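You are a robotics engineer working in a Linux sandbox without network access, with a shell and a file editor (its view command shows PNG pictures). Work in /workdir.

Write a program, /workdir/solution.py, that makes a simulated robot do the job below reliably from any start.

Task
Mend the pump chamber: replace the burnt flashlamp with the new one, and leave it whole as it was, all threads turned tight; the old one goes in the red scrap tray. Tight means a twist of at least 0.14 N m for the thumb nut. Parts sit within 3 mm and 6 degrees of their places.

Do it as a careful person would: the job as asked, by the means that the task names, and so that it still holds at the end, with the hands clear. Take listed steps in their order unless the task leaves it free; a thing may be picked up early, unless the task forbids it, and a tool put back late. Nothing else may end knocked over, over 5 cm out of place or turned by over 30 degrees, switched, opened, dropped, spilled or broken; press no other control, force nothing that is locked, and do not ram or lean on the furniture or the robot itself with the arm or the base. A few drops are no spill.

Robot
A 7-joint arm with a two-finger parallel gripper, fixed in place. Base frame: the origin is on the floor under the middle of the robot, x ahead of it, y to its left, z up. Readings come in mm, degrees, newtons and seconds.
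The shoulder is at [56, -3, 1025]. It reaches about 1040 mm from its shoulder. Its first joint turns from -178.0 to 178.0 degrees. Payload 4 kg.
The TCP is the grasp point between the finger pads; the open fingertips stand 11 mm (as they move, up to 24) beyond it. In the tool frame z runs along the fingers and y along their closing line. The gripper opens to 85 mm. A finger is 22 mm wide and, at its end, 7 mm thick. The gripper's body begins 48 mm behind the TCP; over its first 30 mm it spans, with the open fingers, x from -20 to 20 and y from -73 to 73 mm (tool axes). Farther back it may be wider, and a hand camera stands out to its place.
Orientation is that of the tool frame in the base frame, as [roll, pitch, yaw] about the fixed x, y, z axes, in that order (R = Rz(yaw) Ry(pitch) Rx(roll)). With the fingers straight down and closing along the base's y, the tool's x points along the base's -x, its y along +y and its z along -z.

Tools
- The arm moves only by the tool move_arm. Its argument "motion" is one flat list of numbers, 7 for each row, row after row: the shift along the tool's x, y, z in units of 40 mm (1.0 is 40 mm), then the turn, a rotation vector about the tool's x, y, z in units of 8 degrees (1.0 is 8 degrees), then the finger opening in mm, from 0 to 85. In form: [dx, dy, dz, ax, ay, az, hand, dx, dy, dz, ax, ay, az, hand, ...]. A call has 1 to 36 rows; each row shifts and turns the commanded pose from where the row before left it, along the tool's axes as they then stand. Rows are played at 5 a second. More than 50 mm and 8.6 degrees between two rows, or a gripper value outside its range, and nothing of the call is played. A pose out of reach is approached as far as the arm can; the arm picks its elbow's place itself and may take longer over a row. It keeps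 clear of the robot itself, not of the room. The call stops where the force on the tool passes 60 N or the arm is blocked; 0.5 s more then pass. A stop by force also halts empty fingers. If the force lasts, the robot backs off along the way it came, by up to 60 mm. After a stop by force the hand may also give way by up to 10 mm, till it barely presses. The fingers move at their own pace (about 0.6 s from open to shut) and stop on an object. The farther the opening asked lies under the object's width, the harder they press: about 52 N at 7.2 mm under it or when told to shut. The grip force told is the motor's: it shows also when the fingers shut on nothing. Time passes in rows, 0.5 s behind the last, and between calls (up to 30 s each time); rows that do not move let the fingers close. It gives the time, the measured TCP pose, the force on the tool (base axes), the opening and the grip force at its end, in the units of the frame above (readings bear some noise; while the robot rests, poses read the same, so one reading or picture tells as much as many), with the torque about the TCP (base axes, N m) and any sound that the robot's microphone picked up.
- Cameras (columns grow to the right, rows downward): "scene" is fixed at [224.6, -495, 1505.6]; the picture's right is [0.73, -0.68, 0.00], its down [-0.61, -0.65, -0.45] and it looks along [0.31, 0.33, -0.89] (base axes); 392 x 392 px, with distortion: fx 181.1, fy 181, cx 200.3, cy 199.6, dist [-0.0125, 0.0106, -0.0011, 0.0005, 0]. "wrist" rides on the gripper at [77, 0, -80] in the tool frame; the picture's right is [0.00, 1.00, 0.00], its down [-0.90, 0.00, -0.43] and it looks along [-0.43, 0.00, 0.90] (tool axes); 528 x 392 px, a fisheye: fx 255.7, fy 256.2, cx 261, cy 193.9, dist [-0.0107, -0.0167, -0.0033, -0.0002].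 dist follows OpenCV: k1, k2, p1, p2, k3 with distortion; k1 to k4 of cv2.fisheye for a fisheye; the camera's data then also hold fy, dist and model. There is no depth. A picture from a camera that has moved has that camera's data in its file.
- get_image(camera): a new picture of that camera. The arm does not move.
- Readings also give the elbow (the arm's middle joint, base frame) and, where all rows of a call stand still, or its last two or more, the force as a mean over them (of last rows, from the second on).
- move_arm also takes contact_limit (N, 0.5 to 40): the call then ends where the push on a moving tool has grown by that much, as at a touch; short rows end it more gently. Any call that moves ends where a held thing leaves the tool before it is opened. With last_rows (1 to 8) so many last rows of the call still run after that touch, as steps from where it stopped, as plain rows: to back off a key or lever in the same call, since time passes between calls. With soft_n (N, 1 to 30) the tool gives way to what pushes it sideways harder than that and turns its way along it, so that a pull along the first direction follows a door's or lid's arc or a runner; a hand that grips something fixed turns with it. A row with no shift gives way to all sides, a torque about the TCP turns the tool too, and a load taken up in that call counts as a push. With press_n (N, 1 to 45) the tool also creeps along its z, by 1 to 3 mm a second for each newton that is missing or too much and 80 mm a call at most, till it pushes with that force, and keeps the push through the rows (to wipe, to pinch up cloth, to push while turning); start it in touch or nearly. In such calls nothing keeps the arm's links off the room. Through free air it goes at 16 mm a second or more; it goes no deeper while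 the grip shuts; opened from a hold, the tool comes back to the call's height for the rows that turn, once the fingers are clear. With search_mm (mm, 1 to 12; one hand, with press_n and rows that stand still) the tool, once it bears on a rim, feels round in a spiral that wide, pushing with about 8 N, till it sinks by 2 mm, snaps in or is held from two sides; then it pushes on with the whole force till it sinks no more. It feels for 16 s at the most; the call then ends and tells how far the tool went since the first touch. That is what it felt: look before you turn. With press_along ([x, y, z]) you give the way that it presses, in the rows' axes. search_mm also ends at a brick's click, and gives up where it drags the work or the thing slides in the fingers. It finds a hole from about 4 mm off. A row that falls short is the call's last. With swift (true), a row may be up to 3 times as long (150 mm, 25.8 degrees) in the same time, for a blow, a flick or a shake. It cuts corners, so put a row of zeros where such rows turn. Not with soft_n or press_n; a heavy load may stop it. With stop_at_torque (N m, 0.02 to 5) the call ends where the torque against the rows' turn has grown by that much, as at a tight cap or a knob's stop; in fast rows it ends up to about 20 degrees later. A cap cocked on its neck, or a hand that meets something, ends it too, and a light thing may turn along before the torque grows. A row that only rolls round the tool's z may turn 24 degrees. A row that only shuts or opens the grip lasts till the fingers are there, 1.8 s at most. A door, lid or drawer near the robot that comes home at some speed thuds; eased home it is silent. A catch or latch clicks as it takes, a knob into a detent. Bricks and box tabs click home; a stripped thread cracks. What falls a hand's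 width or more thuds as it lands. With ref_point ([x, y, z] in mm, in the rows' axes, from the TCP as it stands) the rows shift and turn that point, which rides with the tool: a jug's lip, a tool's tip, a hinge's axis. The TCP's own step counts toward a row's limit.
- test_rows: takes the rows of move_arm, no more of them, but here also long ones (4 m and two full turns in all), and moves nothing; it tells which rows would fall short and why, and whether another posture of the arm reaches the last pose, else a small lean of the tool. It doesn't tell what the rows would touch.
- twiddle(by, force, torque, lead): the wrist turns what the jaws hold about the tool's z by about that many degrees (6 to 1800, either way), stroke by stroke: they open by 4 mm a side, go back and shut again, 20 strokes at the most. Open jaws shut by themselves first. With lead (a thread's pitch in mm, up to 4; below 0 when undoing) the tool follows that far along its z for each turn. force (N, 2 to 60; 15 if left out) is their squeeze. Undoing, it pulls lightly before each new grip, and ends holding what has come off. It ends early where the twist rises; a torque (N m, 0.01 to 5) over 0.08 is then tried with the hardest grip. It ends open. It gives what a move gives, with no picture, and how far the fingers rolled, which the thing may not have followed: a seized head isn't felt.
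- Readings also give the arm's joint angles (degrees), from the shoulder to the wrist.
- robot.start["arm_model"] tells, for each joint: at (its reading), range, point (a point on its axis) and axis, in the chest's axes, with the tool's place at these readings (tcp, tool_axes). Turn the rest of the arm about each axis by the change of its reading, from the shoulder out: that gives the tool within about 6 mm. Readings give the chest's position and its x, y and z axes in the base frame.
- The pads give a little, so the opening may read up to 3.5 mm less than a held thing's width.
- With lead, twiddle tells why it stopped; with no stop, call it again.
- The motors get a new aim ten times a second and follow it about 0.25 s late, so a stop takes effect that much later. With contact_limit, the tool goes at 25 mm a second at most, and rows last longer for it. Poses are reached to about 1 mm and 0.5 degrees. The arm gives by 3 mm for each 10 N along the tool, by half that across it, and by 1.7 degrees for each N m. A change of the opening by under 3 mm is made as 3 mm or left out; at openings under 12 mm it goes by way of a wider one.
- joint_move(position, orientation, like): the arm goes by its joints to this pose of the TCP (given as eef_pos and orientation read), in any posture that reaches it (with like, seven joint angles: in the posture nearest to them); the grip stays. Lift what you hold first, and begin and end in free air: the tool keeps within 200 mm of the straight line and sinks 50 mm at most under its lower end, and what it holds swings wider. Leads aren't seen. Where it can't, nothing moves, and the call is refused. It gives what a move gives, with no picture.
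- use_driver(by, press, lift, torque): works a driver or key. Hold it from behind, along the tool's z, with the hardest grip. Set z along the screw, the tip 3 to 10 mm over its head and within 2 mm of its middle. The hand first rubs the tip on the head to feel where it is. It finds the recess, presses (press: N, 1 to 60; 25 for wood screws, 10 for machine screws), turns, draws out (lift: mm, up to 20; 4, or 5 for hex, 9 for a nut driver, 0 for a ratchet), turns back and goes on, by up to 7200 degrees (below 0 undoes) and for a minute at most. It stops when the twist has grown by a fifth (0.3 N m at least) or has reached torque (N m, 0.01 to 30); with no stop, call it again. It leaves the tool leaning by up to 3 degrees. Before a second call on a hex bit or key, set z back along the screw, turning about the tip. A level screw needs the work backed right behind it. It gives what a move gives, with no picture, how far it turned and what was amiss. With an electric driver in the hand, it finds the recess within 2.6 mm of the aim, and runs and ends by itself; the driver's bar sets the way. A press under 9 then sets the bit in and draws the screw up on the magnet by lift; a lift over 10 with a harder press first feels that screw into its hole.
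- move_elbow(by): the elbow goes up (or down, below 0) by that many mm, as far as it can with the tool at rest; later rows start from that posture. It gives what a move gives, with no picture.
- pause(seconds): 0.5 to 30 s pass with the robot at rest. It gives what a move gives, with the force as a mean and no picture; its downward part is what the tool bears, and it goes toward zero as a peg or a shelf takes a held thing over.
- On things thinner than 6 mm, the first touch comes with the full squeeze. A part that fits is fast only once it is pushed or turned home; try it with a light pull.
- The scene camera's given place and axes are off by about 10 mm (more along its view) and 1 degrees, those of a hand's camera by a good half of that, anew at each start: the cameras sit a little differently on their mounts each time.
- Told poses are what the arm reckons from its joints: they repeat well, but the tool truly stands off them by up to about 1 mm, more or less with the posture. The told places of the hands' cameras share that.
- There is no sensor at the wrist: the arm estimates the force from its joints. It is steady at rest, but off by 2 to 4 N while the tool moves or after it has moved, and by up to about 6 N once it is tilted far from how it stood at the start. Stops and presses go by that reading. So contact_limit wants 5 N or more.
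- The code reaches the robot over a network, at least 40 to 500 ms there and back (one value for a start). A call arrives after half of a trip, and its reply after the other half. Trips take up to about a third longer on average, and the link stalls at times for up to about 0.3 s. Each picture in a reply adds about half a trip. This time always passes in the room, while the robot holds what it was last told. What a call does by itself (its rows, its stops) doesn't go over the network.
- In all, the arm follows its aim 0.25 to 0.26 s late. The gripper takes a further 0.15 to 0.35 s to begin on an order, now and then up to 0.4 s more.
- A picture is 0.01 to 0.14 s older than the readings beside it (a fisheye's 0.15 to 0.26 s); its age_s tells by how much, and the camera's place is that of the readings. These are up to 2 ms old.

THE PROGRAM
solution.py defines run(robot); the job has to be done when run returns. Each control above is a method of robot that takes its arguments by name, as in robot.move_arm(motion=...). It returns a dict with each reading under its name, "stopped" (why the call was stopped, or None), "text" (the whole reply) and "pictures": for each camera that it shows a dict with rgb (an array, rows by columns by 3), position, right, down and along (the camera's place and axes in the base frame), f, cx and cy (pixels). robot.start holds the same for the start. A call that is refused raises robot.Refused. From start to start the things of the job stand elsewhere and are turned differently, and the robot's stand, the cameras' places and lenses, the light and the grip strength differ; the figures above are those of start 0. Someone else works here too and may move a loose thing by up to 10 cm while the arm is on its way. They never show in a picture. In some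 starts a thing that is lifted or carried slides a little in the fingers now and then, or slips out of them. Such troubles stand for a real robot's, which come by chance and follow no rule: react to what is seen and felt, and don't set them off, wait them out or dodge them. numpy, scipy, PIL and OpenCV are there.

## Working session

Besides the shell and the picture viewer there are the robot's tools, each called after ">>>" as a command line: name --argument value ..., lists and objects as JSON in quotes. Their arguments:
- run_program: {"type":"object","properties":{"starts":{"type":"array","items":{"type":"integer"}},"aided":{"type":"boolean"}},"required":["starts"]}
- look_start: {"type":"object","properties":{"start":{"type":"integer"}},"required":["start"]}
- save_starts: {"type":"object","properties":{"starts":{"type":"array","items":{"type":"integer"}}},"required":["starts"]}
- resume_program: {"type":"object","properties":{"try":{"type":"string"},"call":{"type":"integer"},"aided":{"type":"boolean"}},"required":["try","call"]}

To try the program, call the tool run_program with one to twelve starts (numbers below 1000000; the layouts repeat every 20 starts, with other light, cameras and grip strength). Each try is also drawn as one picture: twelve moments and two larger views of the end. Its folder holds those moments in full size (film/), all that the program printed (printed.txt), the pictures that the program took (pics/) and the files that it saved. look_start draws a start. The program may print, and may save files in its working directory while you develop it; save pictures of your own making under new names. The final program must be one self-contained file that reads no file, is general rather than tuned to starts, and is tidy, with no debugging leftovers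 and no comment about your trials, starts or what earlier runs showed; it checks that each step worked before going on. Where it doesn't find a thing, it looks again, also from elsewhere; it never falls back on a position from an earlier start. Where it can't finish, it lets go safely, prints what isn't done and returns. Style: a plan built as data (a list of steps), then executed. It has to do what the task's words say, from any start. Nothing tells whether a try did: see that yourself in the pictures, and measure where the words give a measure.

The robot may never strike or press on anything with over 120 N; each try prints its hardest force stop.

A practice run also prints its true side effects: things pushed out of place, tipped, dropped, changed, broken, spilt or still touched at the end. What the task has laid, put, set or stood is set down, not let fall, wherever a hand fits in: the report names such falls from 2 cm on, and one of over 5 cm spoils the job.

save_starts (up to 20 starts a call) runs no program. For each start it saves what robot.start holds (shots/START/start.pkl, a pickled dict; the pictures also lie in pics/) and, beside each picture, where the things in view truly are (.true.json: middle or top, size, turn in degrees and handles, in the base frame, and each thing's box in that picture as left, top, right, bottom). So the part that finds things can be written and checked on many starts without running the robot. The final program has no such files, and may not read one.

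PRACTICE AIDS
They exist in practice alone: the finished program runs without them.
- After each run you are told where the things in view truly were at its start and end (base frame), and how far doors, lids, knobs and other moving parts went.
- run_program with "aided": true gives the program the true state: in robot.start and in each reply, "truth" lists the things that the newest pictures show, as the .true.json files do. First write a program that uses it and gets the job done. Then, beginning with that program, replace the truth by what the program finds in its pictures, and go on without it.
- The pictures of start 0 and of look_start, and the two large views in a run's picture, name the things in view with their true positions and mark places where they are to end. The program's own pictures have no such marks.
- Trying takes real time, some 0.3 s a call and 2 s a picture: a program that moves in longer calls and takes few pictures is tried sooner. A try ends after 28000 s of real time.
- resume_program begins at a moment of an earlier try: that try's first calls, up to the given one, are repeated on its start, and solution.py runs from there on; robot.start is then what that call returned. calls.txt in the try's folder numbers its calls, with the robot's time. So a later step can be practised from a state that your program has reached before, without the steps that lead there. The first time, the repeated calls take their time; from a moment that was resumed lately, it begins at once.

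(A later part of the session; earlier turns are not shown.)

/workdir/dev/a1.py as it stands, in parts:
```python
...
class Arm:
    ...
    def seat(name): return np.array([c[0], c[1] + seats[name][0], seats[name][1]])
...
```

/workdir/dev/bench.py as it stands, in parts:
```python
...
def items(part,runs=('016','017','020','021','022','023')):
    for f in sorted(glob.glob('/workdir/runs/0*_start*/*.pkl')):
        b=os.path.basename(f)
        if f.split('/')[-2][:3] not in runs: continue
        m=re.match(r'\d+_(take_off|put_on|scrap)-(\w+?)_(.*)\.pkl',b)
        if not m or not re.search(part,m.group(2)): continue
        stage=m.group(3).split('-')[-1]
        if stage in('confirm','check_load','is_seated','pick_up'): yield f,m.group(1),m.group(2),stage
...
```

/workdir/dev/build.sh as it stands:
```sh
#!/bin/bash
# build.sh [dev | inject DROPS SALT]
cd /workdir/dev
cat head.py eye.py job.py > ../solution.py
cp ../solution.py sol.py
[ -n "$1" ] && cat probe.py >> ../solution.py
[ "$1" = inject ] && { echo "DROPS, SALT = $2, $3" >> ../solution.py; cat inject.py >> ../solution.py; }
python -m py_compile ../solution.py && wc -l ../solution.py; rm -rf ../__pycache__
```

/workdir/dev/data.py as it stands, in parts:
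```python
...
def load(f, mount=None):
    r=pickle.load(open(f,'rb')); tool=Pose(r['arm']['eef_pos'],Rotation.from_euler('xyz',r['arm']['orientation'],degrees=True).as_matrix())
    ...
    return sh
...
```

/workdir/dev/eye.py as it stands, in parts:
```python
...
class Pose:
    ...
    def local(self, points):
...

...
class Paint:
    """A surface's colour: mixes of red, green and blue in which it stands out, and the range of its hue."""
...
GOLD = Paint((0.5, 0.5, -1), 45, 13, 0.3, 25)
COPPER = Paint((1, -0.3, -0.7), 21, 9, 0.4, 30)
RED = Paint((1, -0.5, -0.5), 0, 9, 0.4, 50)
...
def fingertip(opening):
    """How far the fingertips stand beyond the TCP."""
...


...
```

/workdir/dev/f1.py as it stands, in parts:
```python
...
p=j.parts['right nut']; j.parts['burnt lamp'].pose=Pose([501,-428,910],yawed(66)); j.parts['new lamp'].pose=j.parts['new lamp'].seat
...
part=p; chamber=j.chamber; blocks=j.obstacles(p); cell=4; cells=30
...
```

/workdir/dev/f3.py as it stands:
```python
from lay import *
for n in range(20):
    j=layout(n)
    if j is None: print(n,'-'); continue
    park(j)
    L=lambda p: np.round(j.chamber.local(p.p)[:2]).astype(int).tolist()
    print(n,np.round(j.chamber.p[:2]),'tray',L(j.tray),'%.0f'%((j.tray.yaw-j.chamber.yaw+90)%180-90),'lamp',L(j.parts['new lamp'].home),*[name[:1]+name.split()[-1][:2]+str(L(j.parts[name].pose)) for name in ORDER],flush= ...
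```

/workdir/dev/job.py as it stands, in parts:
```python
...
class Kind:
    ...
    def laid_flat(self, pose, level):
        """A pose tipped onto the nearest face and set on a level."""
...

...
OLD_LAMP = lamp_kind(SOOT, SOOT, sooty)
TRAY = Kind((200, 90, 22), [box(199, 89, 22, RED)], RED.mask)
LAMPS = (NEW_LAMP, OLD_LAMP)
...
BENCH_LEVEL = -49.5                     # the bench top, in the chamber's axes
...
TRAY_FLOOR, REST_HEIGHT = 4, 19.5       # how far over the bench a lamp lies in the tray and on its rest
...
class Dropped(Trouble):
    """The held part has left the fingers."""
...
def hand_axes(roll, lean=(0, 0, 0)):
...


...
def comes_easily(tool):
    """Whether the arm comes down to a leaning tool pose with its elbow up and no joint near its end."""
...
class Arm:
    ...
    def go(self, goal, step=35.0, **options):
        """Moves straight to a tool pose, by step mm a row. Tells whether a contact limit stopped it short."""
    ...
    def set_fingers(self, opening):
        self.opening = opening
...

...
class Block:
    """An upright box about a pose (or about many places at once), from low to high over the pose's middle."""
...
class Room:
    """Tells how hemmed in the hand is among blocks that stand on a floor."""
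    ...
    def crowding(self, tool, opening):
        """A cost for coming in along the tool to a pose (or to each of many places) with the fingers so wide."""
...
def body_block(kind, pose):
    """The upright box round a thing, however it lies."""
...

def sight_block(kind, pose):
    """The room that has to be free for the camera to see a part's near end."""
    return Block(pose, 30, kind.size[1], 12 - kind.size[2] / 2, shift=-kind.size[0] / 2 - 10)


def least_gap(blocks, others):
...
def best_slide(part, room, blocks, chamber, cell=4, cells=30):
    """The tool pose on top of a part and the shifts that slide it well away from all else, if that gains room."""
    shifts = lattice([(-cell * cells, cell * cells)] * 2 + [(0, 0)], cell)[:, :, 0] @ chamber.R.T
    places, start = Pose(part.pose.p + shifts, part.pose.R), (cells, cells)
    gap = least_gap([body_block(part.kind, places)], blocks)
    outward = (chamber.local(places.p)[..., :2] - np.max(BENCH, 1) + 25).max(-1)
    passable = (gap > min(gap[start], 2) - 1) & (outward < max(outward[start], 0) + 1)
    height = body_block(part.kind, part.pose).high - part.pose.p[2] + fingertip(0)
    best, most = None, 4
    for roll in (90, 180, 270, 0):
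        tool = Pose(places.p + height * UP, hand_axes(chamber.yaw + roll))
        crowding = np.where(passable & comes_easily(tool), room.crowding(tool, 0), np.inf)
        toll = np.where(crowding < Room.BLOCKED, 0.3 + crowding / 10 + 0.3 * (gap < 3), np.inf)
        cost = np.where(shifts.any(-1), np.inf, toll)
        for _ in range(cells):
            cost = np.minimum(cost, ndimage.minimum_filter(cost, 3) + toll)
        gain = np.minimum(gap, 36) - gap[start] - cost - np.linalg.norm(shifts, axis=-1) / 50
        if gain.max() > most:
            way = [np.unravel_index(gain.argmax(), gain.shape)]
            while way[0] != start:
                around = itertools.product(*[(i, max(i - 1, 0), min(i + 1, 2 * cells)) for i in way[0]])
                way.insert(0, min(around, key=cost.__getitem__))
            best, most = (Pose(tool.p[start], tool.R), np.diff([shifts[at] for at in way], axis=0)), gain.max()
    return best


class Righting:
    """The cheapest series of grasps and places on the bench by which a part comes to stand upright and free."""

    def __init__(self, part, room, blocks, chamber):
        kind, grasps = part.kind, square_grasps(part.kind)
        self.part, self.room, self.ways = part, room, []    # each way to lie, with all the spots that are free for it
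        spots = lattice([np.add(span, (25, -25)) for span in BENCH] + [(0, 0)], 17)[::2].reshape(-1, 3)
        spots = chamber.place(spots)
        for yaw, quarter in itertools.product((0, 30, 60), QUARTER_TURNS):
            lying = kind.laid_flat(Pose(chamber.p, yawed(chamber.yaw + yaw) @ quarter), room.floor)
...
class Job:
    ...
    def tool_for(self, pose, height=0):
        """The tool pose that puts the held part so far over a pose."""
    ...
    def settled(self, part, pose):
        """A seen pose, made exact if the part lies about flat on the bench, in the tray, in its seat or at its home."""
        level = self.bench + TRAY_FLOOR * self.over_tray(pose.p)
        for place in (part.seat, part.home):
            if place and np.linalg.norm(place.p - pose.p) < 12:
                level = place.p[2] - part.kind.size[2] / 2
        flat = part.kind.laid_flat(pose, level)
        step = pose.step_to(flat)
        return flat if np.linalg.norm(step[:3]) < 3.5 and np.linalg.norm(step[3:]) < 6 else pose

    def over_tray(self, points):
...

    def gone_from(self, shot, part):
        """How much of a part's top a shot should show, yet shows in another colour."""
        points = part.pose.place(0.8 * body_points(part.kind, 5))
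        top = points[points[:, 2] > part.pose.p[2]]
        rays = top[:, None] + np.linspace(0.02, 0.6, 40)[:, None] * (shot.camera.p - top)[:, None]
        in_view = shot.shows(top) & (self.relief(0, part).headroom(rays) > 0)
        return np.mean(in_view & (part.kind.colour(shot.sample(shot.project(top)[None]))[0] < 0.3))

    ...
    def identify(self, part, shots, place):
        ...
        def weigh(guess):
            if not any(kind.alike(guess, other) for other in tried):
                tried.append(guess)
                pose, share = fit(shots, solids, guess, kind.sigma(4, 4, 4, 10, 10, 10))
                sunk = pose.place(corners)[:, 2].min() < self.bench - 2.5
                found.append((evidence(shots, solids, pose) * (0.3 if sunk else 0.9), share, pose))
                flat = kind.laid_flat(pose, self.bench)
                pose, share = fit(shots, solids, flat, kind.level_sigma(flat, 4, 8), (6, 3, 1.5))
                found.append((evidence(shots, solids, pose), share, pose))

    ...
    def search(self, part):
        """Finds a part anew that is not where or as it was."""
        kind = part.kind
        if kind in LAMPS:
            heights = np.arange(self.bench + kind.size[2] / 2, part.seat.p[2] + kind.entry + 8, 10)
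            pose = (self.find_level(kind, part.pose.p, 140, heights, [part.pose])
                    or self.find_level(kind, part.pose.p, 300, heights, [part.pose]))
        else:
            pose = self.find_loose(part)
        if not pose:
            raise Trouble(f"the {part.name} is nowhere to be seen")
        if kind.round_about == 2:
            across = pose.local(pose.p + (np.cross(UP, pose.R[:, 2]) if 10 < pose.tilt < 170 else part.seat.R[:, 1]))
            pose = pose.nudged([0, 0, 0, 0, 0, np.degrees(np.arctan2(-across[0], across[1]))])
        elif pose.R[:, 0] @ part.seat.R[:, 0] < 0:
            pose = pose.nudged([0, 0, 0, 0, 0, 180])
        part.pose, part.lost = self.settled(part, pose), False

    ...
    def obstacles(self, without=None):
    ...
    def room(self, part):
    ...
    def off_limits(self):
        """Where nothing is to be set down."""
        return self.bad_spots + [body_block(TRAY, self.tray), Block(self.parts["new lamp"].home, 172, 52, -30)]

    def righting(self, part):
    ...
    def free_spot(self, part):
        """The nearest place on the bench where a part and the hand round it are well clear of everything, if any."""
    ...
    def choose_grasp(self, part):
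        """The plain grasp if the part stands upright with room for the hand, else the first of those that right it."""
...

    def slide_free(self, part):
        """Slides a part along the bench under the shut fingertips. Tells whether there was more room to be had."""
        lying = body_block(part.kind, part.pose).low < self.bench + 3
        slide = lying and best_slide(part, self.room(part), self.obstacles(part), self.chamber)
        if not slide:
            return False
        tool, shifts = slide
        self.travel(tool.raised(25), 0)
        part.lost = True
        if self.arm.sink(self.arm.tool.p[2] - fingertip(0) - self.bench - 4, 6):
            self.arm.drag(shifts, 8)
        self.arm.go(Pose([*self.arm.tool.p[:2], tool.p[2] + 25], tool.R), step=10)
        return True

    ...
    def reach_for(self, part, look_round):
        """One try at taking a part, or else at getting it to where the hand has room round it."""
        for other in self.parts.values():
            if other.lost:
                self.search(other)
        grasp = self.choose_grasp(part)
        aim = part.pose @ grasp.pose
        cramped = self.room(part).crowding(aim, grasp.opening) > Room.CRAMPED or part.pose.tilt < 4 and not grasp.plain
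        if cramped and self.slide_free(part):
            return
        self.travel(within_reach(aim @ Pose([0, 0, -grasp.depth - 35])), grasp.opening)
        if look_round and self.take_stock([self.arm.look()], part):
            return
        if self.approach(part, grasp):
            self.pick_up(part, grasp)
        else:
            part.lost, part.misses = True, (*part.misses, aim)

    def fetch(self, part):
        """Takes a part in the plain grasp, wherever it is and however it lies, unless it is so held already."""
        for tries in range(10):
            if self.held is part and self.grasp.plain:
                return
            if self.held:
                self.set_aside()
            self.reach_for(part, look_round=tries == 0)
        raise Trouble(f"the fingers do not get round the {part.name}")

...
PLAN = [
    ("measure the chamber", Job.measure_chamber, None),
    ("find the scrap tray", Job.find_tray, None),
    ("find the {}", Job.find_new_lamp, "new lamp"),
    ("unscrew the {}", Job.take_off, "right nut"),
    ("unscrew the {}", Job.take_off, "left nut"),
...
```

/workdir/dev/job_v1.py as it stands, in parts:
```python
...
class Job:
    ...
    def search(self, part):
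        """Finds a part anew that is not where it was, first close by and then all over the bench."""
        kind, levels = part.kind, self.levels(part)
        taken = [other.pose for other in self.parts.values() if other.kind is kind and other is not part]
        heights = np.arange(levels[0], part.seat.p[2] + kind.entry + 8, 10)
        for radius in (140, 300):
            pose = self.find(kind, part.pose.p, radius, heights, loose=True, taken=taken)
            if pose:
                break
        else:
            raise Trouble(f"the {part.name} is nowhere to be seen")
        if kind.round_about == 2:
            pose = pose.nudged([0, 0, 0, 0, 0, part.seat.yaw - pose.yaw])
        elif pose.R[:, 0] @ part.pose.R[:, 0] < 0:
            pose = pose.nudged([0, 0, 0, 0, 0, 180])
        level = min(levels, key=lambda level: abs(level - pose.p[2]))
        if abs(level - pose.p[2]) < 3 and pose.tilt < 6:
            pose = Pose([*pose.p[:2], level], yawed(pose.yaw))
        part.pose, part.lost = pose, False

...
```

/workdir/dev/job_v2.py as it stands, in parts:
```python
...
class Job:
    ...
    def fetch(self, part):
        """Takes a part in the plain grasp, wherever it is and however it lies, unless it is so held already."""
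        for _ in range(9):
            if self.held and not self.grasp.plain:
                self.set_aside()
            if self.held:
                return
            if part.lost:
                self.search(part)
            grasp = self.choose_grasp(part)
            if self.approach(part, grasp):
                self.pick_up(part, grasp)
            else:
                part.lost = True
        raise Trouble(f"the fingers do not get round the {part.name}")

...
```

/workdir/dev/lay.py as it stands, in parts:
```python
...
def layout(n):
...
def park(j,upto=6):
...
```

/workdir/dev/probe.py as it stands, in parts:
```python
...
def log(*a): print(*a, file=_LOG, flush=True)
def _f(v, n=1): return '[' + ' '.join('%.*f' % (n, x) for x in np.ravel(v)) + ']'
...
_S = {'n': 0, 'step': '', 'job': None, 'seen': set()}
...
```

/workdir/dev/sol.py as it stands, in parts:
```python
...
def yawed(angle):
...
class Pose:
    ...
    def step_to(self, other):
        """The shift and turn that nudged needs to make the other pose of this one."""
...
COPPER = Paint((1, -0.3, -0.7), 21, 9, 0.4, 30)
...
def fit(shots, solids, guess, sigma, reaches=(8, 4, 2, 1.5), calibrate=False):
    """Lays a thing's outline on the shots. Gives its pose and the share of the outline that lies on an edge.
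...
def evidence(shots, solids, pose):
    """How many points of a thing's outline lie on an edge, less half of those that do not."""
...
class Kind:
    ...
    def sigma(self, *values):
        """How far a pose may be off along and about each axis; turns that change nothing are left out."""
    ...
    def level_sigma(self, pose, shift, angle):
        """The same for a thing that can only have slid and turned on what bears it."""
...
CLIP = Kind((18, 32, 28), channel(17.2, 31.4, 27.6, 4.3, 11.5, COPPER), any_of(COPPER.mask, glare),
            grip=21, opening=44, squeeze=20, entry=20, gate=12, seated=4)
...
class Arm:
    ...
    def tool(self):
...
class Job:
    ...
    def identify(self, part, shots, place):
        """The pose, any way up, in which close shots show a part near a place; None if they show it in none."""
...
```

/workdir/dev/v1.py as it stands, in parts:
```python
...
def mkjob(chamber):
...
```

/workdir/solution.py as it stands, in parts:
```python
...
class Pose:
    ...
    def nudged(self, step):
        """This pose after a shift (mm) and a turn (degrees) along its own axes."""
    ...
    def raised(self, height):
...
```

```bash
cd /workdir/dev; cat > f4.py <<'E'
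from v1 import *
fs=sorted(glob.glob('/workdir/runs/026_start302/06[0-3]_*.pkl')); sh=[load(f) for f in fs]
c=np.array([526,-85,919.]); P=Pose(c,yawed(88))
for mixes,shade in (([(1,-.3,-.7)],(21,9,.4,30)),([(1,-.3,-.7),(0,2,-2)],(21,9,.4,30)),([(1,-.3,-.7),(0,2,-2)],(19,11,.4,30)),([(1,-.3,-.7),(0,1.5,-1.5)],(18,12,.4,30)),([(1,-.3,-.7),(0,.5,-1)],(18,12,.4,30)),([(1,-.3,-.7),(0,1,-1.3)],(18,12,.4,30))):
    COPPER.mixes=np.array(mixes,np.float32); COPPER.shade=shade
    pose,share=fit(sh,CLIP.solids,P,CLIP.sigma(4,4,4,10,10,10))
    j=mkjob(sh[0].chamber); j.tray=Pose([526,-100,911],yawed(88)); part=j.parts['left clip']; part.pose=Pose(c+[10,10,20],j.chamber.R)
    q=j.identify(part,sh,c)
    print(mixes,shade,'share %.2f'%share,np.round(pose.p-c,1),evidence(sh,CLIP.solids,pose),[round(fit([s],CLIP.solids,P,CLIP.level_sigma(P,4,3))[1],2) for s in sh], q and (np.round(q.p-c,1),round(q.tilt)))
E
python f4.py
```

```text
[(1, -0.3, -0.7)] (21, 9, 0.4, 30) share 0.07 [-0.6  1.1 -0. ] -100.5 [np.float64(0.01), np.float64(0.2), np.float64(0.01), np.float64(0.09)] None
[(1, -0.3, -0.7), (0, 2, -2)] (21, 9, 0.4, 30) share 0.58 [-0.6 -0.4  0.8] 118.5 [np.float64(0.56), np.float64(0.57), np.float64(0.56), np.float64(0.55)] (array([-0.6, -0.2,  0.8]), 2)
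[(1, -0.3, -0.7), (0, 2, -2)] (19, 11, 0.4, 30) share 0.83 [-0.6 -0.   0.7] 228.5 [np.float64(0.98), np.float64(0.74), np.float64(0.71), np.float64(0.9)] (array([-0.6, -0. ,  0.8]), 1)
[(1, -0.3, -0.7), (0, 1.5, -1.5)] (18, 12, 0.4, 30) share 0.80 [-0.5 -0.   0.8] 228.0 [np.float64(0.9), np.float64(0.77), np.float64(0.8), np.float64(0.75)] (array([-0.5, -0. ,  0.8]), 2)
[(1, -0.3, -0.7), (0, 0.5, -1)] (18, 12, 0.4, 30) share 0.66 [-0.5  0.4  1.2] 206.5 [np.float64(0.61), np.float64(0.86), np.float64(0.95), np.float64(0.54)] (array([-0.5,  0.4,  1.2]), 1)
[(1, -0.3, -0.7), (0, 1, -1.3)] (18, 12, 0.4, 30) share 0.71 [-0.5  0.3  1. ] 218.5 [np.float64(0.63), np.float64(0.91), np.float64(0.91), np.float64(0.56)] (array([-0.5,  0.3,  1. ]), 1)
```

```bash
cd /workdir/dev; cat > f5.py <<'E'
from v1 import *
import collections
A=([(1,-.3,-.7)],(21,9,.4,30)); B=([(1,-.3,-.7),(0,1.5,-1.5)],(19,11,.4,30))
res=collections.defaultdict(list)
for f in sorted(glob.glob('/workdir/runs/02[136]_*/*clip_*.pkl')):
    tag=f.split('_')[-1][:-4].split('-')[-1]
    if tag not in ('confirm','pick_up','check_load','is_seated'): continue
    s=load(f); cl=[t for t in s.truth if 'clip' in t['name'] and t.get('tilt',0)<3]
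    if not cl: continue
    t=min(cl,key=lambda t:np.linalg.norm(np.array(t['centre'])-s.tool.p)[()])
    P=Pose(t['centre'],yawed(t['yaw']))
    if np.linalg.norm((P.p-s.tool.p)[:2])>20: continue
    out=[]
    for m,sh in (A,B):
        COPPER.mixes=np.array(m,np.float32); COPPER.shade=sh
        pose,share=fit([s],CLIP.solids,P,CLIP.level_sigma(P,4,3)); st=P.step_to(pose)
        out.append([*(s.tool.R.T@(pose.p-P.p))[:2],st[5],share])
    res[tag].append(out)
np.set_printoptions(precision=2,suppress=True)
for tag,v in res.items():
    v=np.array(v); print(tag,len(v))
    for k in (0,1): print('  ','AB'[k],'mean',v[:,k].mean(0),'sd',v[:,k].std(0),'min share',np.sort(v[:,k,3])[:4])
    d=v[:,1]-v[:,0]; print('   diff mean',d.mean(0),'sd',d.std(0),'max',np.abs(d).max(0))
E
time python f5.py
```

```text
confirm 283
   A mean [-0.19  0.09 -0.09  0.95] sd [0.67 0.54 0.27 0.06] min share [0.47 0.74 0.75 0.78]
   B mean [-0.19  0.09 -0.09  0.96] sd [0.67 0.54 0.27 0.06] min share [0.43 0.73 0.74 0.75]
   diff mean [0. 0. 0. 0.] sd [0.   0.   0.02 0.01] max [0.04 0.01 0.15 0.08]
real	0m17.940s
user	0m17.184s
sys	0m0.305s
```

```bash
cd /workdir/dev; python - <<'E'
import re
e=open('eye.py').read()
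e=e.replace("COPPER = Paint((1, -0.3, -0.7), 21, 9, 0.4, 30)","COPPER = Paint([(1, -0.3, -0.7), (0, 1.5, -1.5)], 19, 11, 0.4, 30)")
open('eye.py','w').write(e)
s=open('job.py').read()
def rep(a,b):
    global s
    assert s.count(a)==1,(s.count(a),a)
    s=s.replace(a,b)
rep("        elif pose.R[:, 0] @ part.seat.R[:, 0] < 0:\n","        elif pose.R[:, 0] @ part.pose.R[:, 0] < 0:\n")
rep("    for roll in (90, 180, 270, 0):\n","    for roll in (90, 180, 270, 0, 45, 135, 225, 315):\n")
rep("        level = self.bench + TRAY_FLOOR * self.over_tray(pose.p)\n","        level = self.level_under(pose)\n")
rep('''    def gone_from(self, shot, part):
''','''    def level_under(self, pose):
        return self.bench + TRAY_FLOOR * self.over_tray(pose.p)

    def gone_from(self, shot, part):
''')
rep("                flat = kind.laid_flat(pose, self.bench)\n","                flat = kind.laid_flat(pose, self.level_under(pose))\n")
rep('''class Righting:
''','''def best_roll(part, room, blocks):
    """The tool pose on top of a lamp and the shifts that roll it away from what it lies by, if that gains room."""
    level, height = Pose(part.pose.p, yawed(part.pose.yaw)), 5 + fingertip(0)

    def gap(aside, length):
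        return least_gap([Block(level @ Pose([0, aside, 0]), length, 12, -5, 6)], blocks)

    best, most = None, 1
    for side, roll, along, ahead in itertools.product((1, -1), (90, 270), (0, 30, -30), range(-8, 8, 2)):
        rolled = side * (9 - ahead)     # till it is under the fingertips' rear edge; they go twice as far
        tools = [level @ Pose([along, side * ahead + shift, height], hand_axes(roll)) for shift in (0, 2 * rolled)]
        gain = min(gap(rolled, 60), 16) - gap(0, 60) - max(room.crowding(tool, 0) for tool in tools) - abs(along) / 60
        if gain > most and gap(rolled, 154) > min(gap(0, 154), 1) - 1 and comes_easily(tools[0]):
            best, most = (tools[0], [(tools[1].p - tools[0].p) / 8] * 8), gain
    return best


class Righting:
''')
rep('''    def slide_free(self, part):
        """Slides a part along the bench under the shut fingertips. Tells whether there was more room to be had."""
        lying = body_block(part.kind, part.pose).low < self.bench + 3
        slide = lying and best_slide(part, self.room(part), self.obstacles(part), self.chamber)
        if not slide:
            return False
        tool, shifts = slide
''','''    def clear_round(self, lamp):
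        """Moves a part that was set aside away from the middle of a lamp. Tells whether there was one."""
        middle = Block(lamp.pose, 50, 70, -10)
        for other in self.parts.values():
            if not (other.kind in LAMPS or other.in_chamber) and body_block(other.kind, other.pose).gap(middle) < 0:
                self.bad_spots.append(middle)
                self.take_off(other)
                return True
        return False

    def make_room(self, part):
        """Slides or rolls a part free under the shut fingertips. Tells whether there was more room to be had."""
        if body_block(part.kind, part.pose).low > self.level_under(part.pose) + 3:
            return False
        if part.kind in LAMPS and self.clear_round(part):
            return True
        around = self.room(part), self.obstacles(part)
        slide = best_roll(part, *around) if part.kind in LAMPS else best_slide(part, *around, self.chamber)
        if not slide:
            return False
        tool, shifts = slide
''')
rep("        if cramped and self.slide_free(part):\n","        if cramped and self.make_room(part):\n")
open('job.py','w').write(s)
E
./build.sh; python f1.py | head -17 | cut -c1-200
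cat > f6.py <<'E'
from lay import *
for n,spot in ((5,(0,42,0)),(5,(30,42,0)),(5,(-30,56,0)),(5,(0,-42,0)),(5,(-20,-62,0)),(0,(10,110,0)),(3,(-60,45,4)),(15,(0,42,0)),(12,(0,42,0)),(10,(0,42,0))):
    j=layout(n); park(j); p=j.parts['new lamp']; j.parts['burnt lamp'].pose=OLD_LAMP.laid_flat(j.tray,j.bench+4)
    p.pose=j.chamber@Pose([*spot[:2],BENCH_LEVEL+6],yawed(spot[2])); print('==',n,spot)
    def take_off(o):
        o.pose=j.free_spot(o); print('   moved',o.name,o.pose and np.round(j.chamber.local(o.pose.p)))
    j.take_off=take_off
    for k in range(6):
        g=j.choose_grasp(p); c=j.room(p).crowding(p.pose@g.pose,g.opening); print('   crowd %.1f'%c,'lean %.0f'%p.pose.tilt,g.opening,g.pose.p[0],np.round(j.chamber.local(p.pose.p)))
        if c<=Room.CRAMPED: break
        if j.clear_round(p): continue
        t0=time.time(); r=best_roll(p,j.room(p),j.obstacles(p))
        if not r: print('   no roll'); break
        print('   roll',np.round(j.chamber.local(r[0].p)),np.round(np.sum(r[1],0)),'%.1fs'%(time.time()-t0)); p.pose=Pose(p.pose.p+np.sum(r[1],0)/2,p.pose.R)
E
python f6.py
```

```text
1702 ../solution.py
[ 510. -110.  950.] [ 501. -427.  911.] -114.00000000000001
[112.90225029   3.70700405   0.        ] [4.06736643e-01 9.13545458e-01 2.22044605e-16]
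3.7 8.0 close [0. 1. 0.] z [ 0.  0. -1.] 1.5
3.8 8.0 close [-0. -1. -0.] z [ 0.  0. -1.] 1.6
15.6 7.9 close [0. 1. 0.] z [ 0.11  0.24 -0.97] 13.5
15.6 7.9 close [-0. -1. -0.] z [ 0.11  0.24 -0.97] 13.5
27.0 8.2 close [0. 1. 0.] z [ 0.2   0.46 -0.87] 24.6
27.0 8.2 close [-0. -1. -0.] z [ 0.2   0.46 -0.87] 24.6
(<sol.Pose object at 0x7f79edef0e30>, array([[4., 4., 0.],
       [4., 4., 0.],
       [4., 4., 0.],
       [0., 4., 0.],
       [0., 4., 0.],
       [4., 4., 0.],
       [4., 4., 0.]]))
[112.90225029   3.70700405   0.        ] [-4.06736643e-01 -9.13545458e-01  2.22044605e-16]
29.9 7.9 close [0. 1. 0.] z [-0.11 -0.24 -0.97] 27.8
== 5 (0, 42, 0)
   crowd 98.3 lean 20 19 0.0 [ -0.  42. -44.]
   moved hood [-167.  166.  -30.]
   crowd 70.6 lean 10 19 0.0 [ -0.  42. -44.]
   no roll
== 5 (30, 42, 0)
   crowd 64.7 lean 24 19 36.0 [ 30.  42. -44.]
   moved hood [-167.  166.  -30.]
   crowd 63.9 lean 26 19 0.0 [ 30.  42. -44.]
   no roll
== 5 (-30, 56, 0)
   crowd 75.1 lean 10 19 -36.0 [-30.  56. -44.]
   moved hood [-167.  166.  -30.]
   crowd 2.4 lean 2 19 0.0 [-30.  56. -44.]
   no roll
== 5 (0, -42, 0)
   crowd 73.0 lean 4 19 0.0 [  0. -42. -44.]
   no roll
== 5 (-20, -62, 0)
   crowd 28.7 lean 6 19 -36.0 [-20. -62. -44.]
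   no roll
== 0 (10, 110, 0)
   crowd 130.2 lean 12 19 0.0 [ 10. 110. -44.]
   moved cover NoneTraceback (most recent call last):
  File "/workdir/dev/f6.py", line 9, in <module>
    g=j.choose_grasp(p); c=j.room(p).crowding(p.pose@g.pose,g.opening); print('   crowd %.1f'%c,'lean %.0f'%p.pose.tilt,g.opening,g.pose.p[0],np.round(j.chamber.local(p.pose.p)))
  File "/workdir/dev/sol.py", line 1314, in choose_grasp
    kind, room = part.kind, self.room(part)
                            ~~~~~~~~~^^^^^^
  File "/workdir/dev/sol.py", line 1270, in room
    return Room(self.obstacles(part), self.chamber.p, self.bench)
                ~~~~~~~~~~~~~~^^^^^^
  File "/workdir/dev/sol.py", line 1264, in obstacles
    return blocks + [body_block(part.kind, part.pose) for part in self.parts.values() if part is not without]
                     ~~~~~~~~~~^^^^^^^^^^^^^^^^^^^^^^
  File "/workdir/dev/sol.py", line 826, in body_block
    x, y, _ = pose.R[:, np.abs(pose.R[2]).round(1).argmin()]
              ^^^^^^
AttributeError: 'NoneType' object has no attribute 'R'
```

```bash
cd /workdir/dev; python - <<'E'
s=open('job.py').read()
def rep(a,b):
    global s
    assert s.count(a)==1,(s.count(a),a)
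    s=s.replace(a,b)
rep('''        gain = min(gap(rolled, 60), 16) - gap(0, 60) - max(room.crowding(tool, 0) for tool in tools) - abs(along) / 60
''','''        crowding = max(room.crowding(tool, 0) for tool in tools)
        gain = min(gap(rolled, 60), 18) - gap(0, 60) - crowding ** 2 / 4 - abs(along) / 60
''')
rep('''        middle = Block(lamp.pose, 50, 70, -10)
        for other in self.parts.values():
            if not (other.kind in LAMPS or other.in_chamber) and body_block(other.kind, other.pose).gap(middle) < 0:
                self.bad_spots.append(middle)
                self.take_off(other)
''','''        for other in self.parts.values():
            in_the_way = body_block(other.kind, other.pose).gap(lamp_block(lamp.pose)) < 0
            if in_the_way and not (other.kind in LAMPS or other.in_chamber) and self.free_spot(other):
                self.take_off(other)
''')
rep('''def sight_block(kind, pose):
''','''def lamp_block(pose):
    """The room that has to be free to roll a lamp aside and take it by its middle."""
    return Block(pose, 50, 70, -10)


def sight_block(kind, pose):
''')
rep('''        return self.bad_spots + [body_block(TRAY, self.tray), Block(self.parts["new lamp"].home, 172, 52, -30)]
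''','''        lamps = [lamp_block(part.pose) for part in self.parts.values() if part.kind in LAMPS]
        return self.bad_spots + lamps + [body_block(TRAY, self.tray), Block(self.parts["new lamp"].home, 172, 52, -30)]
''')
open('job.py','w').write(s)
E
./build.sh; sed -i 's/(0,(10,110,0))/(0,(10,116,0))/' f6.py; python f6.py; python f3.py > /tmp/f3b.txt; cut -c1-20,55- /tmp/f3b.txt
```

```text
1708 ../solution.py
== 5 (0, 42, 0)
   crowd 98.3 lean 20 19 0.0 [ -0.  42. -44.]
   moved hood [-167.  166.  -30.]
   crowd 70.6 lean 10 19 0.0 [ -0.  42. -44.]
   no roll
== 5 (30, 42, 0)
   crowd 64.7 lean 24 19 36.0 [ 30.  42. -44.]
   moved hood [-167.  166.  -30.]
   crowd 63.9 lean 26 19 0.0 [ 30.  42. -44.]
   no roll
== 5 (-30, 56, 0)
   crowd 75.1 lean 10 19 -36.0 [-30.  56. -44.]
   moved hood [-167.  166.  -30.]
   crowd 2.4 lean 2 19 0.0 [-30.  56. -44.]
   no roll
== 5 (0, -42, 0)
   crowd 73.0 lean 4 19 0.0 [  0. -42. -44.]
   no roll
== 5 (-20, -62, 0)
   crowd 28.7 lean 6 19 -36.0 [-20. -62. -44.]
   no roll
== 0 (10, 116, 0)
   crowd 132.3 lean 14 19 0.0 [ 10. 116. -44.]
   moved hood [-407.   79.  -30.]
   crowd 111.9 lean 44 19 0.0 [ 10. 116. -44.]
   roll [ 10. 114. -14.] [14.  0.  0.] 0.1s
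   crowd 69.0 lean 32 19 0.0 [ 10. 109. -44.]
   no roll
== 3 (-60, 45, 4)
   crowd 61.8 lean 20 28 0.0 [-60.  45. -44.]
   moved hood [-242.  106.  -30.]
   crowd 57.7 lean 24 19 18.0 [-60.  45. -44.]
   roll [-30.  49. -14.] [-14.  -1.   0.] 0.1s
   crowd 51.5 lean 24 19 0.0 [-60.  52. -44.]
   roll [-60.  52. -14.] [-18.  -1.   0.] 0.1s
   crowd 0.9 lean 0 19 0.0 [-61.  61. -44.]
== 15 (0, 42, 0)
   crowd 96.0 lean 24 19 0.0 [  0.  42. -44.]
   moved hood [-284.   73.  -30.]
   crowd 72.2 lean 6 19 0.0 [  0.  42. -44.]
   no roll
== 12 (0, 42, 0)
   crowd 98.3 lean 20 19 0.0 [  0.  42. -44.]
   moved hood [-419.  118.  -30.]
   crowd 70.6 lean 10 19 0.0 [  0.  42. -44.]
   no roll
== 10 (0, 42, 0)
   crowd 62.1 lean 30 19 0.0 [  0.  42. -44.]
   no roll
0 [560. -10.] tray [-147, 70] lnu[-159, 121] cco[1, 158] hho[1, 82] lcl[91, 86] rcl[-71, 86]
1 [610. -60.] tray [168, 43] lnu[-171, 97] cco[1, 158] hho[1, 82] lcl[91, 86] rcl[-71, 86]
2 [ 610. -110.] tray168, 43] lnu[-207, 61] cco[-221, 158] hho[-395, 139] lcl[-137, 83] rcl[-245, 80]
3 [ 510. -110.] trayu[-171, 34] lnu[-210, 61] cco[1, 158] hho[1, 82] lcl[91, 86] rcl[-131, 92]
4 [610. -10.] tray [[-168, 40] lnu[-207, 58] cco[1, 158] hho[1, 82] lcl[91, 86] rcl[-131, 92]
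5 [660. -60.] tray [[-168, 19] lnu[-144, 73] cco[1, 158] hho[1, 82] lcl[91, 86] rcl[-71, 86]
6 [660. -60.] tray [162, 70] lnu[-201, 85] cco[1, 158] hho[1, 82] lcl[91, 86] rcl[-71, 86]
7 [610. -60.] tray [[-171, 25] lnu[-210, 46] cco[1, 158] hho[1, 82] lcl[91, 86] rcl[-140, 83]
8 [510. -10.] tray [[-165, 58] lnu[-162, 136] cco[1, 158] hho[1, 82] lcl[91, 86] rcl[-71, 86]
9 [ 660. -110.] traynu[-150, 70] lnu[-189, 52] cco[1, 158] hho[1, 82] lcl[91, 86] rcl[-71, 86]
10 [560. -10.] tray 171, 4] lnu[-210, 4] cco[-362, 158] hho[-167, 166] lcl[-140, 62] rcl[-173, 59]
11 [660. -10.] tray [-168, 55] lnu[-162, 109] cco[1, 158] hho[1, 82] lcl[91, 86] rcl[-71, 86]
12 [660.  90.] tray u[-150, 70] lnu[-186, 70] cco[1, 158] hho[1, 82] lcl[91, 86] rcl[-71, 86]
13 [ 560. -110.] trarnu[-168, 43] lnu[-207, 58] cco[1, 158] hho[1, 82] lcl[91, 86] rcl[-131, 92]
14 [510.  40.] tray [-168, 25] lnu[-171, 79] cco[1, 158] hho[1, 82] lcl[91, 86] rcl[-71, 86]
15 [460.  90.] tray u[-171, 49] lnu[-210, 55] cco[1, 158] hho[1, 82] lcl[91, 86] rcl[-131, 92]
16 [510.  40.] tray nu[-171, 46] lnu[-207, 49] cco[1, 158] hho[1, 82] lcl[91, 86] rcl[-131, 92]
17 [660. -10.] tray u[-150, 70] lnu[-183, 76] cco[1, 158] hho[1, 82] lcl[91, 86] rcl[-71, 86]
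18 [610. -60.] tray u[-171, 52] lnu[-210, 55] cco[1, 158] hho[1, 82] lcl[91, 86] rcl[-131, 92]
19 [560.  40.] tray -162, 76] lnu[-162, 130] cco[1, 158] hho[1, 82] lcl[91, 86] rcl[-71, 86]
```

```bash
cd /workdir/dev; python - <<'E'
s=open('job.py').read()
def rep(a,b):
    global s
    assert s.count(a)==1,(s.count(a),a)
    s=s.replace(a,b)
rep("(0, 30, -30), range(-8, 8, 2)):\n        rolled = side * (9 - ahead)     #","(0, 30, -30), range(-8, 8)):\n        rolled = side * (10 - ahead)    #")
rep("min(gap(rolled, 60), 18)","min(gap(rolled, 60), 40)")
open('job.py','w').write(s)
E
./build.sh; python f6.py
```

```text
1708 ../solution.py
== 5 (0, 42, 0)
   crowd 98.3 lean 20 19 0.0 [ -0.  42. -44.]
   moved hood [-167.  166.  -30.]
   crowd 70.6 lean 10 19 0.0 [ -0.  42. -44.]
   roll [ -0.  49. -14.] [-6.  0.  0.] 0.2s
   crowd 59.2 lean 24 28 0.0 [ -0.  45. -44.]
   roll [ -0.  49. -14.] [-12.  -0.   0.] 0.2s
   crowd 51.5 lean 24 19 0.0 [ -0.  51. -44.]
   roll [ -0.  49. -14.] [-24.  -0.   0.] 0.2s
   crowd 0.8 lean 0 19 0.0 [ -0.  63. -44.]
== 5 (30, 42, 0)
   crowd 64.7 lean 24 19 36.0 [ 30.  42. -44.]
   moved hood [-167.  166.  -30.]
   crowd 63.9 lean 26 19 0.0 [ 30.  42. -44.]
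   roll [ 30.  49. -14.] [-6. -0.  0.] 0.2s
   crowd 59.2 lean 24 28 0.0 [ 30.  45. -44.]
   roll [ 30.  49. -14.] [-12.  -0.   0.] 0.2s
   crowd 51.5 lean 24 19 0.0 [ 30.  51. -44.]
   roll [ 30.  49. -14.] [-24.  -0.   0.] 0.2s
   crowd 0.8 lean 0 19 0.0 [ 30.  63. -44.]
== 5 (-30, 56, 0)
   crowd 75.1 lean 10 19 -36.0 [-30.  56. -44.]
   moved hood [-167.  166.  -30.]
   crowd 2.4 lean 2 19 0.0 [-30.  56. -44.]
   no roll
== 5 (0, -42, 0)
   crowd 73.0 lean 4 19 0.0 [  0. -42. -44.]
   no roll
== 5 (-20, -62, 0)
   crowd 28.7 lean 6 19 -36.0 [-20. -62. -44.]
   no roll
== 0 (10, 116, 0)
   crowd 132.3 lean 14 19 0.0 [ 10. 116. -44.]
   moved hood [-407.   79.  -30.]
   crowd 111.9 lean 44 19 0.0 [ 10. 116. -44.]
   roll [ 10. 112. -14.] [12.  0.  0.] 0.2s
   crowd 99.2 lean 36 28 0.0 [ 10. 110. -44.]
   no roll
== 3 (-60, 45, 4)
   crowd 61.8 lean 20 28 0.0 [-60.  45. -44.]
   moved hood [-242.  106.  -30.]
   crowd 57.7 lean 24 19 18.0 [-60.  45. -44.]
   roll [-30.  49. -14.] [-16.  -1.   0.] 0.2s
   crowd 47.7 lean 22 28 36.0 [-61.  53. -44.]
   roll [-30.  49. -14.] [-32.  -2.   0.] 0.2s
   crowd 0.9 lean 0 28 0.0 [-62.  69. -44.]
== 15 (0, 42, 0)
   crowd 96.0 lean 24 19 0.0 [  0.  42. -44.]
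   moved hood [-284.   73.  -30.]
   crowd 72.2 lean 6 19 0.0 [  0.  42. -44.]
   roll [  0.  49. -14.] [-6.  0.  0.] 0.2s
   crowd 59.2 lean 24 28 0.0 [  0.  45. -44.]
   roll [  0.  49. -14.] [-12.   0.   0.] 0.2s
   crowd 51.5 lean 24 19 0.0 [  0.  51. -44.]
   roll [  0.  49. -14.] [-24.   0.   0.] 0.2s
   crowd 0.8 lean 0 19 0.0 [  0.  63. -44.]
== 12 (0, 42, 0)
   crowd 98.3 lean 20 19 0.0 [  0.  42. -44.]
   moved hood [-419.  118.  -30.]
   crowd 70.6 lean 10 19 0.0 [  0.  42. -44.]
   roll [  0.  49. -14.] [-6.  0.  0.] 0.2s
   crowd 59.2 lean 24 28 0.0 [  0.  45. -44.]
   roll [  0.  49. -14.] [-12.   0.   0.] 0.2s
   crowd 51.5 lean 24 19 0.0 [  0.  51. -44.]
   roll [  0.  49. -14.] [-24.   0.   0.] 0.2s
   crowd 0.8 lean 0 19 0.0 [  0.  63. -44.]
== 10 (0, 42, 0)
   crowd 62.1 lean 30 19 0.0 [  0.  42. -44.]
   roll [ -0.  49. -14.] [-6. -0.  0.] 0.2s
   crowd 43.1 lean 46 19 0.0 [  0.  45. -44.]
   roll [  0.  49. -14.] [-12.  -0.   0.] 0.2s
   crowd 32.8 lean 44 19 0.0 [ -0.  51. -44.]
   roll [  0.  54. -14.] [-14.  -0.   0.] 0.2s
   crowd 10.7 lean 14 19 0.0 [ -0.  58. -44.]
   no roll
```

```bash
cd /workdir/dev; python - <<'E'
s=open('job.py').read()
def rep(a,b):
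    global s
    assert s.count(a)==1,(s.count(a),a)
    s=s.replace(a,b)
rep('''    """The room that has to be free to roll a lamp aside and take it by its middle."""
    return Block(pose, 50, 70, -10)
''','''    """The room that has to be free to roll a lamp aside."""
    return Block(pose, 160, 60, -10)
''')
a=s.index('    def clear_round(self, lamp):'); b=s.index('        tool, shifts = slide\n')
s=s[:a]+'''    def clear_round(self, lamp):
        """Moves the nearest part that was set aside away from a lamp. Tells whether there was one."""
        for other in sorted(self.parts.values(), key=lambda other: np.linalg.norm(other.pose.p - lamp.pose.p)):
            in_the_way = body_block(other.kind, other.pose).gap(lamp_block(lamp.pose)) < 0
            if in_the_way and not (other.kind in LAMPS or other.in_chamber) and self.free_spot(other):
                self.take_off(other)
                return True
        return False

    def make_room(self, part):
        """Slides or rolls a part free under the shut fingertips. Tells whether there was more room to be had."""
        if body_block(part.kind, part.pose).low > self.level_under(part.pose) + 3:
            return False
        around = self.room(part), self.obstacles(part)
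        slide = best_roll(part, *around) if part.kind in LAMPS else best_slide(part, *around, self.chamber)
        if not slide:
            return part.kind in LAMPS and self.clear_round(part)
'''+s[b:]
rep("        for tries in range(10):\n            if self.held is part","        for tries in range(12):\n            if self.held is part")
open('job.py','w').write(s)
t=open('f6.py').read()
t=t.replace("        if j.clear_round(p): continue\n","").replace("        if not r: print('   no roll'); break\n","        if not r:\n            if j.clear_round(p): continue\n            print('   no roll'); break\n").replace("range(6)","range(9)").replace("(5,(0,-42,0)),","").replace(",(15,(0,42,0)),(12,(0,42,0))","").replace("(5,(30,42,0)),","")
open('f6.py','w').write(t)
E
./build.sh; python f6.py; python f3.py > /tmp/f3c.txt; diff /tmp/f3b.txt /tmp/f3c.txt
cat > place.py <<'E'


# ======== dev: parts let go at chosen places (never in the final program)
_I = {}
_cross0 = Job.cross_to
def _cross(self, goal):
    if 'plan' not in _I:
        rng = np.random.default_rng(int(self.arm.robot.start['pictures']['wrist']['rgb'].astype(int).sum()))
        _I['plan'] = {step: spots[int(rng.integers(len(spots)))] for step, spots in SCENES.items()}; log('INJECT PLAN', _I['plan'])
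    if self.held and _S['step'] in _I['plan']:
        frame, x, y, yaw, height = _I['plan'].pop(_S['step'])
        base = {'c': self.chamber, 't': self.tray}[frame] @ Pose([x, y, 0], yawed(yaw))
        if base.R[:, 0] @ (self.arm.tool @ self.in_hand).R[:, 0] < 0: base = base.nudged([0, 0, 0, 0, 0, 180])
        pose = Pose([*base.p[:2], self.bench + height + self.held.kind.size[2] / 2], base.R)
        _cross0(self, self.tool_for(pose)); self.arm.go(self.tool_for(pose), step=6, contact_limit=7)
        squeeze = self.arm.opening
        self.arm.set_fingers(min(self.arm.width + 8, 85)); self.arm.go(self.arm.tool.raised(30)); self.arm.set_fingers(squeeze)
        log('!!! INJECTED', _S['step'], _f(pose.p)); raise Dropped('injected')
    return _cross0(self, goal)
Job.cross_to = _cross
E
cat >> build.sh <<'E'
E
sed -i 's|^python -m py_compile|[ "$1" = place ] \&\& { echo "SCENES = $2" >> ../solution.py; cat place.py >> ../solution.py; }\npython -m py_compile|' build.sh; cat build.sh
```

```text
1706 ../solution.py
== 5 (0, 42, 0)
   crowd 98.3 lean 20 19 0.0 [ -0.  42. -44.]
   moved hood [-167.  166.  -30.]
   crowd 70.6 lean 10 19 0.0 [ -0.  42. -44.]
   roll [ -0.  49. -14.] [-6.  0.  0.] 0.2s
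   crowd 59.2 lean 24 28 0.0 [ -0.  45. -44.]
   roll [ -0.  49. -14.] [-12.  -0.   0.] 0.2s
   crowd 51.5 lean 24 19 0.0 [ -0.  51. -44.]
   roll [ -0.  49. -14.] [-24.  -0.   0.] 0.2s
   crowd 0.8 lean 0 19 0.0 [ -0.  63. -44.]
== 5 (-30, 56, 0)
   crowd 75.1 lean 10 19 -36.0 [-30.  56. -44.]
   moved hood [-167.  166.  -30.]
   crowd 2.4 lean 2 19 0.0 [-30.  56. -44.]
   moved right clip [-173.   71.  -36.]
   crowd 2.4 lean 2 19 0.0 [-30.  56. -44.]
   roll [-30.  49. -14.] [-34.   0.   0.] 0.2s
   crowd 0.4 lean 0 19 0.0 [-30.  73. -44.]
== 5 (-20, -62, 0)
   crowd 28.7 lean 6 19 -36.0 [-20. -62. -44.]
   no roll
== 0 (10, 116, 0)
   crowd 132.3 lean 14 19 0.0 [ 10. 116. -44.]
   moved hood [-407.   79.  -30.]
   crowd 111.9 lean 44 19 0.0 [ 10. 116. -44.]
   roll [ 10. 112. -14.] [12.  0.  0.] 0.2s
   crowd 99.2 lean 36 28 0.0 [ 10. 110. -44.]
   moved left clip [-98.  83. -36.]
   crowd 99.2 lean 36 28 0.0 [ 10. 110. -44.]
   moved right clip [-128.  155.  -36.]
   crowd 99.2 lean 36 28 0.0 [ 10. 110. -44.]
   roll [ 10. 116. -14.] [32.  0.  0.] 0.2s
   crowd 5.4 lean 10 19 0.0 [ 10.  94. -44.]
   roll [ 10.  98. -14.] [28.  0.  0.] 0.2s
   crowd 0.4 lean 0 19 0.0 [ 10.  80. -44.]
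== 3 (-60, 45, 4)
   crowd 61.8 lean 20 28 0.0 [-60.  45. -44.]
   roll [-60.  52. -14.] [-6. -0.  0.] 0.2s
   crowd 57.7 lean 24 19 -18.0 [-60.  48. -44.]
   moved hood [-242.  106.  -30.]
   crowd 52.2 lean 24 28 36.0 [-60.  48. -44.]
   roll [-30.  49. -14.] [-22.  -2.   0.] 0.2s
   crowd 1.0 lean 4 19 0.0 [-61.  59. -44.]
== 10 (0, 42, 0)
   crowd 62.1 lean 30 19 0.0 [  0.  42. -44.]
   roll [ -0.  49. -14.] [-6. -0.  0.] 0.2s
   crowd 43.1 lean 46 19 0.0 [  0.  45. -44.]
   roll [  0.  49. -14.] [-12.  -0.   0.] 0.2s
   crowd 32.8 lean 44 19 0.0 [ -0.  51. -44.]
   roll [  0.  54. -14.] [-14.  -0.   0.] 0.2s
   crowd 10.7 lean 14 19 0.0 [ -0.  58. -44.]
   no roll
11c11
< 10 [560. -10.] tray [-8, 128] -1 lamp [-279, 76] rnu[-171, 4] lnu[-210, 4] cco[-362, 158] hho[-167, 166] lcl[-140, 62] rcl[-173, 59]
---
> 10 [560. -10.] tray [-8, 128] -1 lamp [-279, 76] rnu[-171, 4] lnu[-210, 4] cco[-362, 158] hho[-167, 166] lcl[-140, 62] rcl[-248, 8]
#!/bin/bash
# build.sh [dev | inject DROPS SALT]
cd /workdir/dev
cat head.py eye.py job.py > ../solution.py
cp ../solution.py sol.py
[ -n "$1" ] && cat probe.py >> ../solution.py
[ "$1" = inject ] && { echo "DROPS, SALT = $2, $3" >> ../solution.py; cat inject.py >> ../solution.py; }
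[ "$1" = place ] && { echo "SCENES = $2" >> ../solution.py; cat place.py >> ../solution.py; }
python -m py_compile ../solution.py && wc -l ../solution.py; rm -rf ../__pycache__
```

```bash
cd /workdir/dev; sed -i 's/return Block(pose, 160, 60, -10)/return Block(pose, 160, 52, -10)/' job.py; ./build.sh; python f3.py > /tmp/f3c.txt; diff /tmp/f3b.txt /tmp/f3c.txt; python f6.py | grep -B1 -E "^==" | cut -c1-70; ./build.sh place "{'put_on-newlamp': [('c',0,43,0,28),('c',-25,45,2,28)], 'take_off-leftclip': [('t',0,0,0,6),('t',40,15,20,12)]}"
```

```text
1706 ../solution.py
== 5 (0, 42, 0)
--
   crowd 0.8 lean 0 19 0.0 [ -0.  63. -44.]
== 5 (-30, 56, 0)
--
   crowd 0.4 lean 0 19 0.0 [-30.  73. -44.]
== 5 (-20, -62, 0)
--
   no roll
== 0 (10, 116, 0)
--
   crowd 0.4 lean 0 19 0.0 [ 10.  80. -44.]
== 3 (-60, 45, 4)
--
   crowd 1.0 lean 4 19 0.0 [-61.  59. -44.]
== 10 (0, 42, 0)
1784 ../solution.py
```

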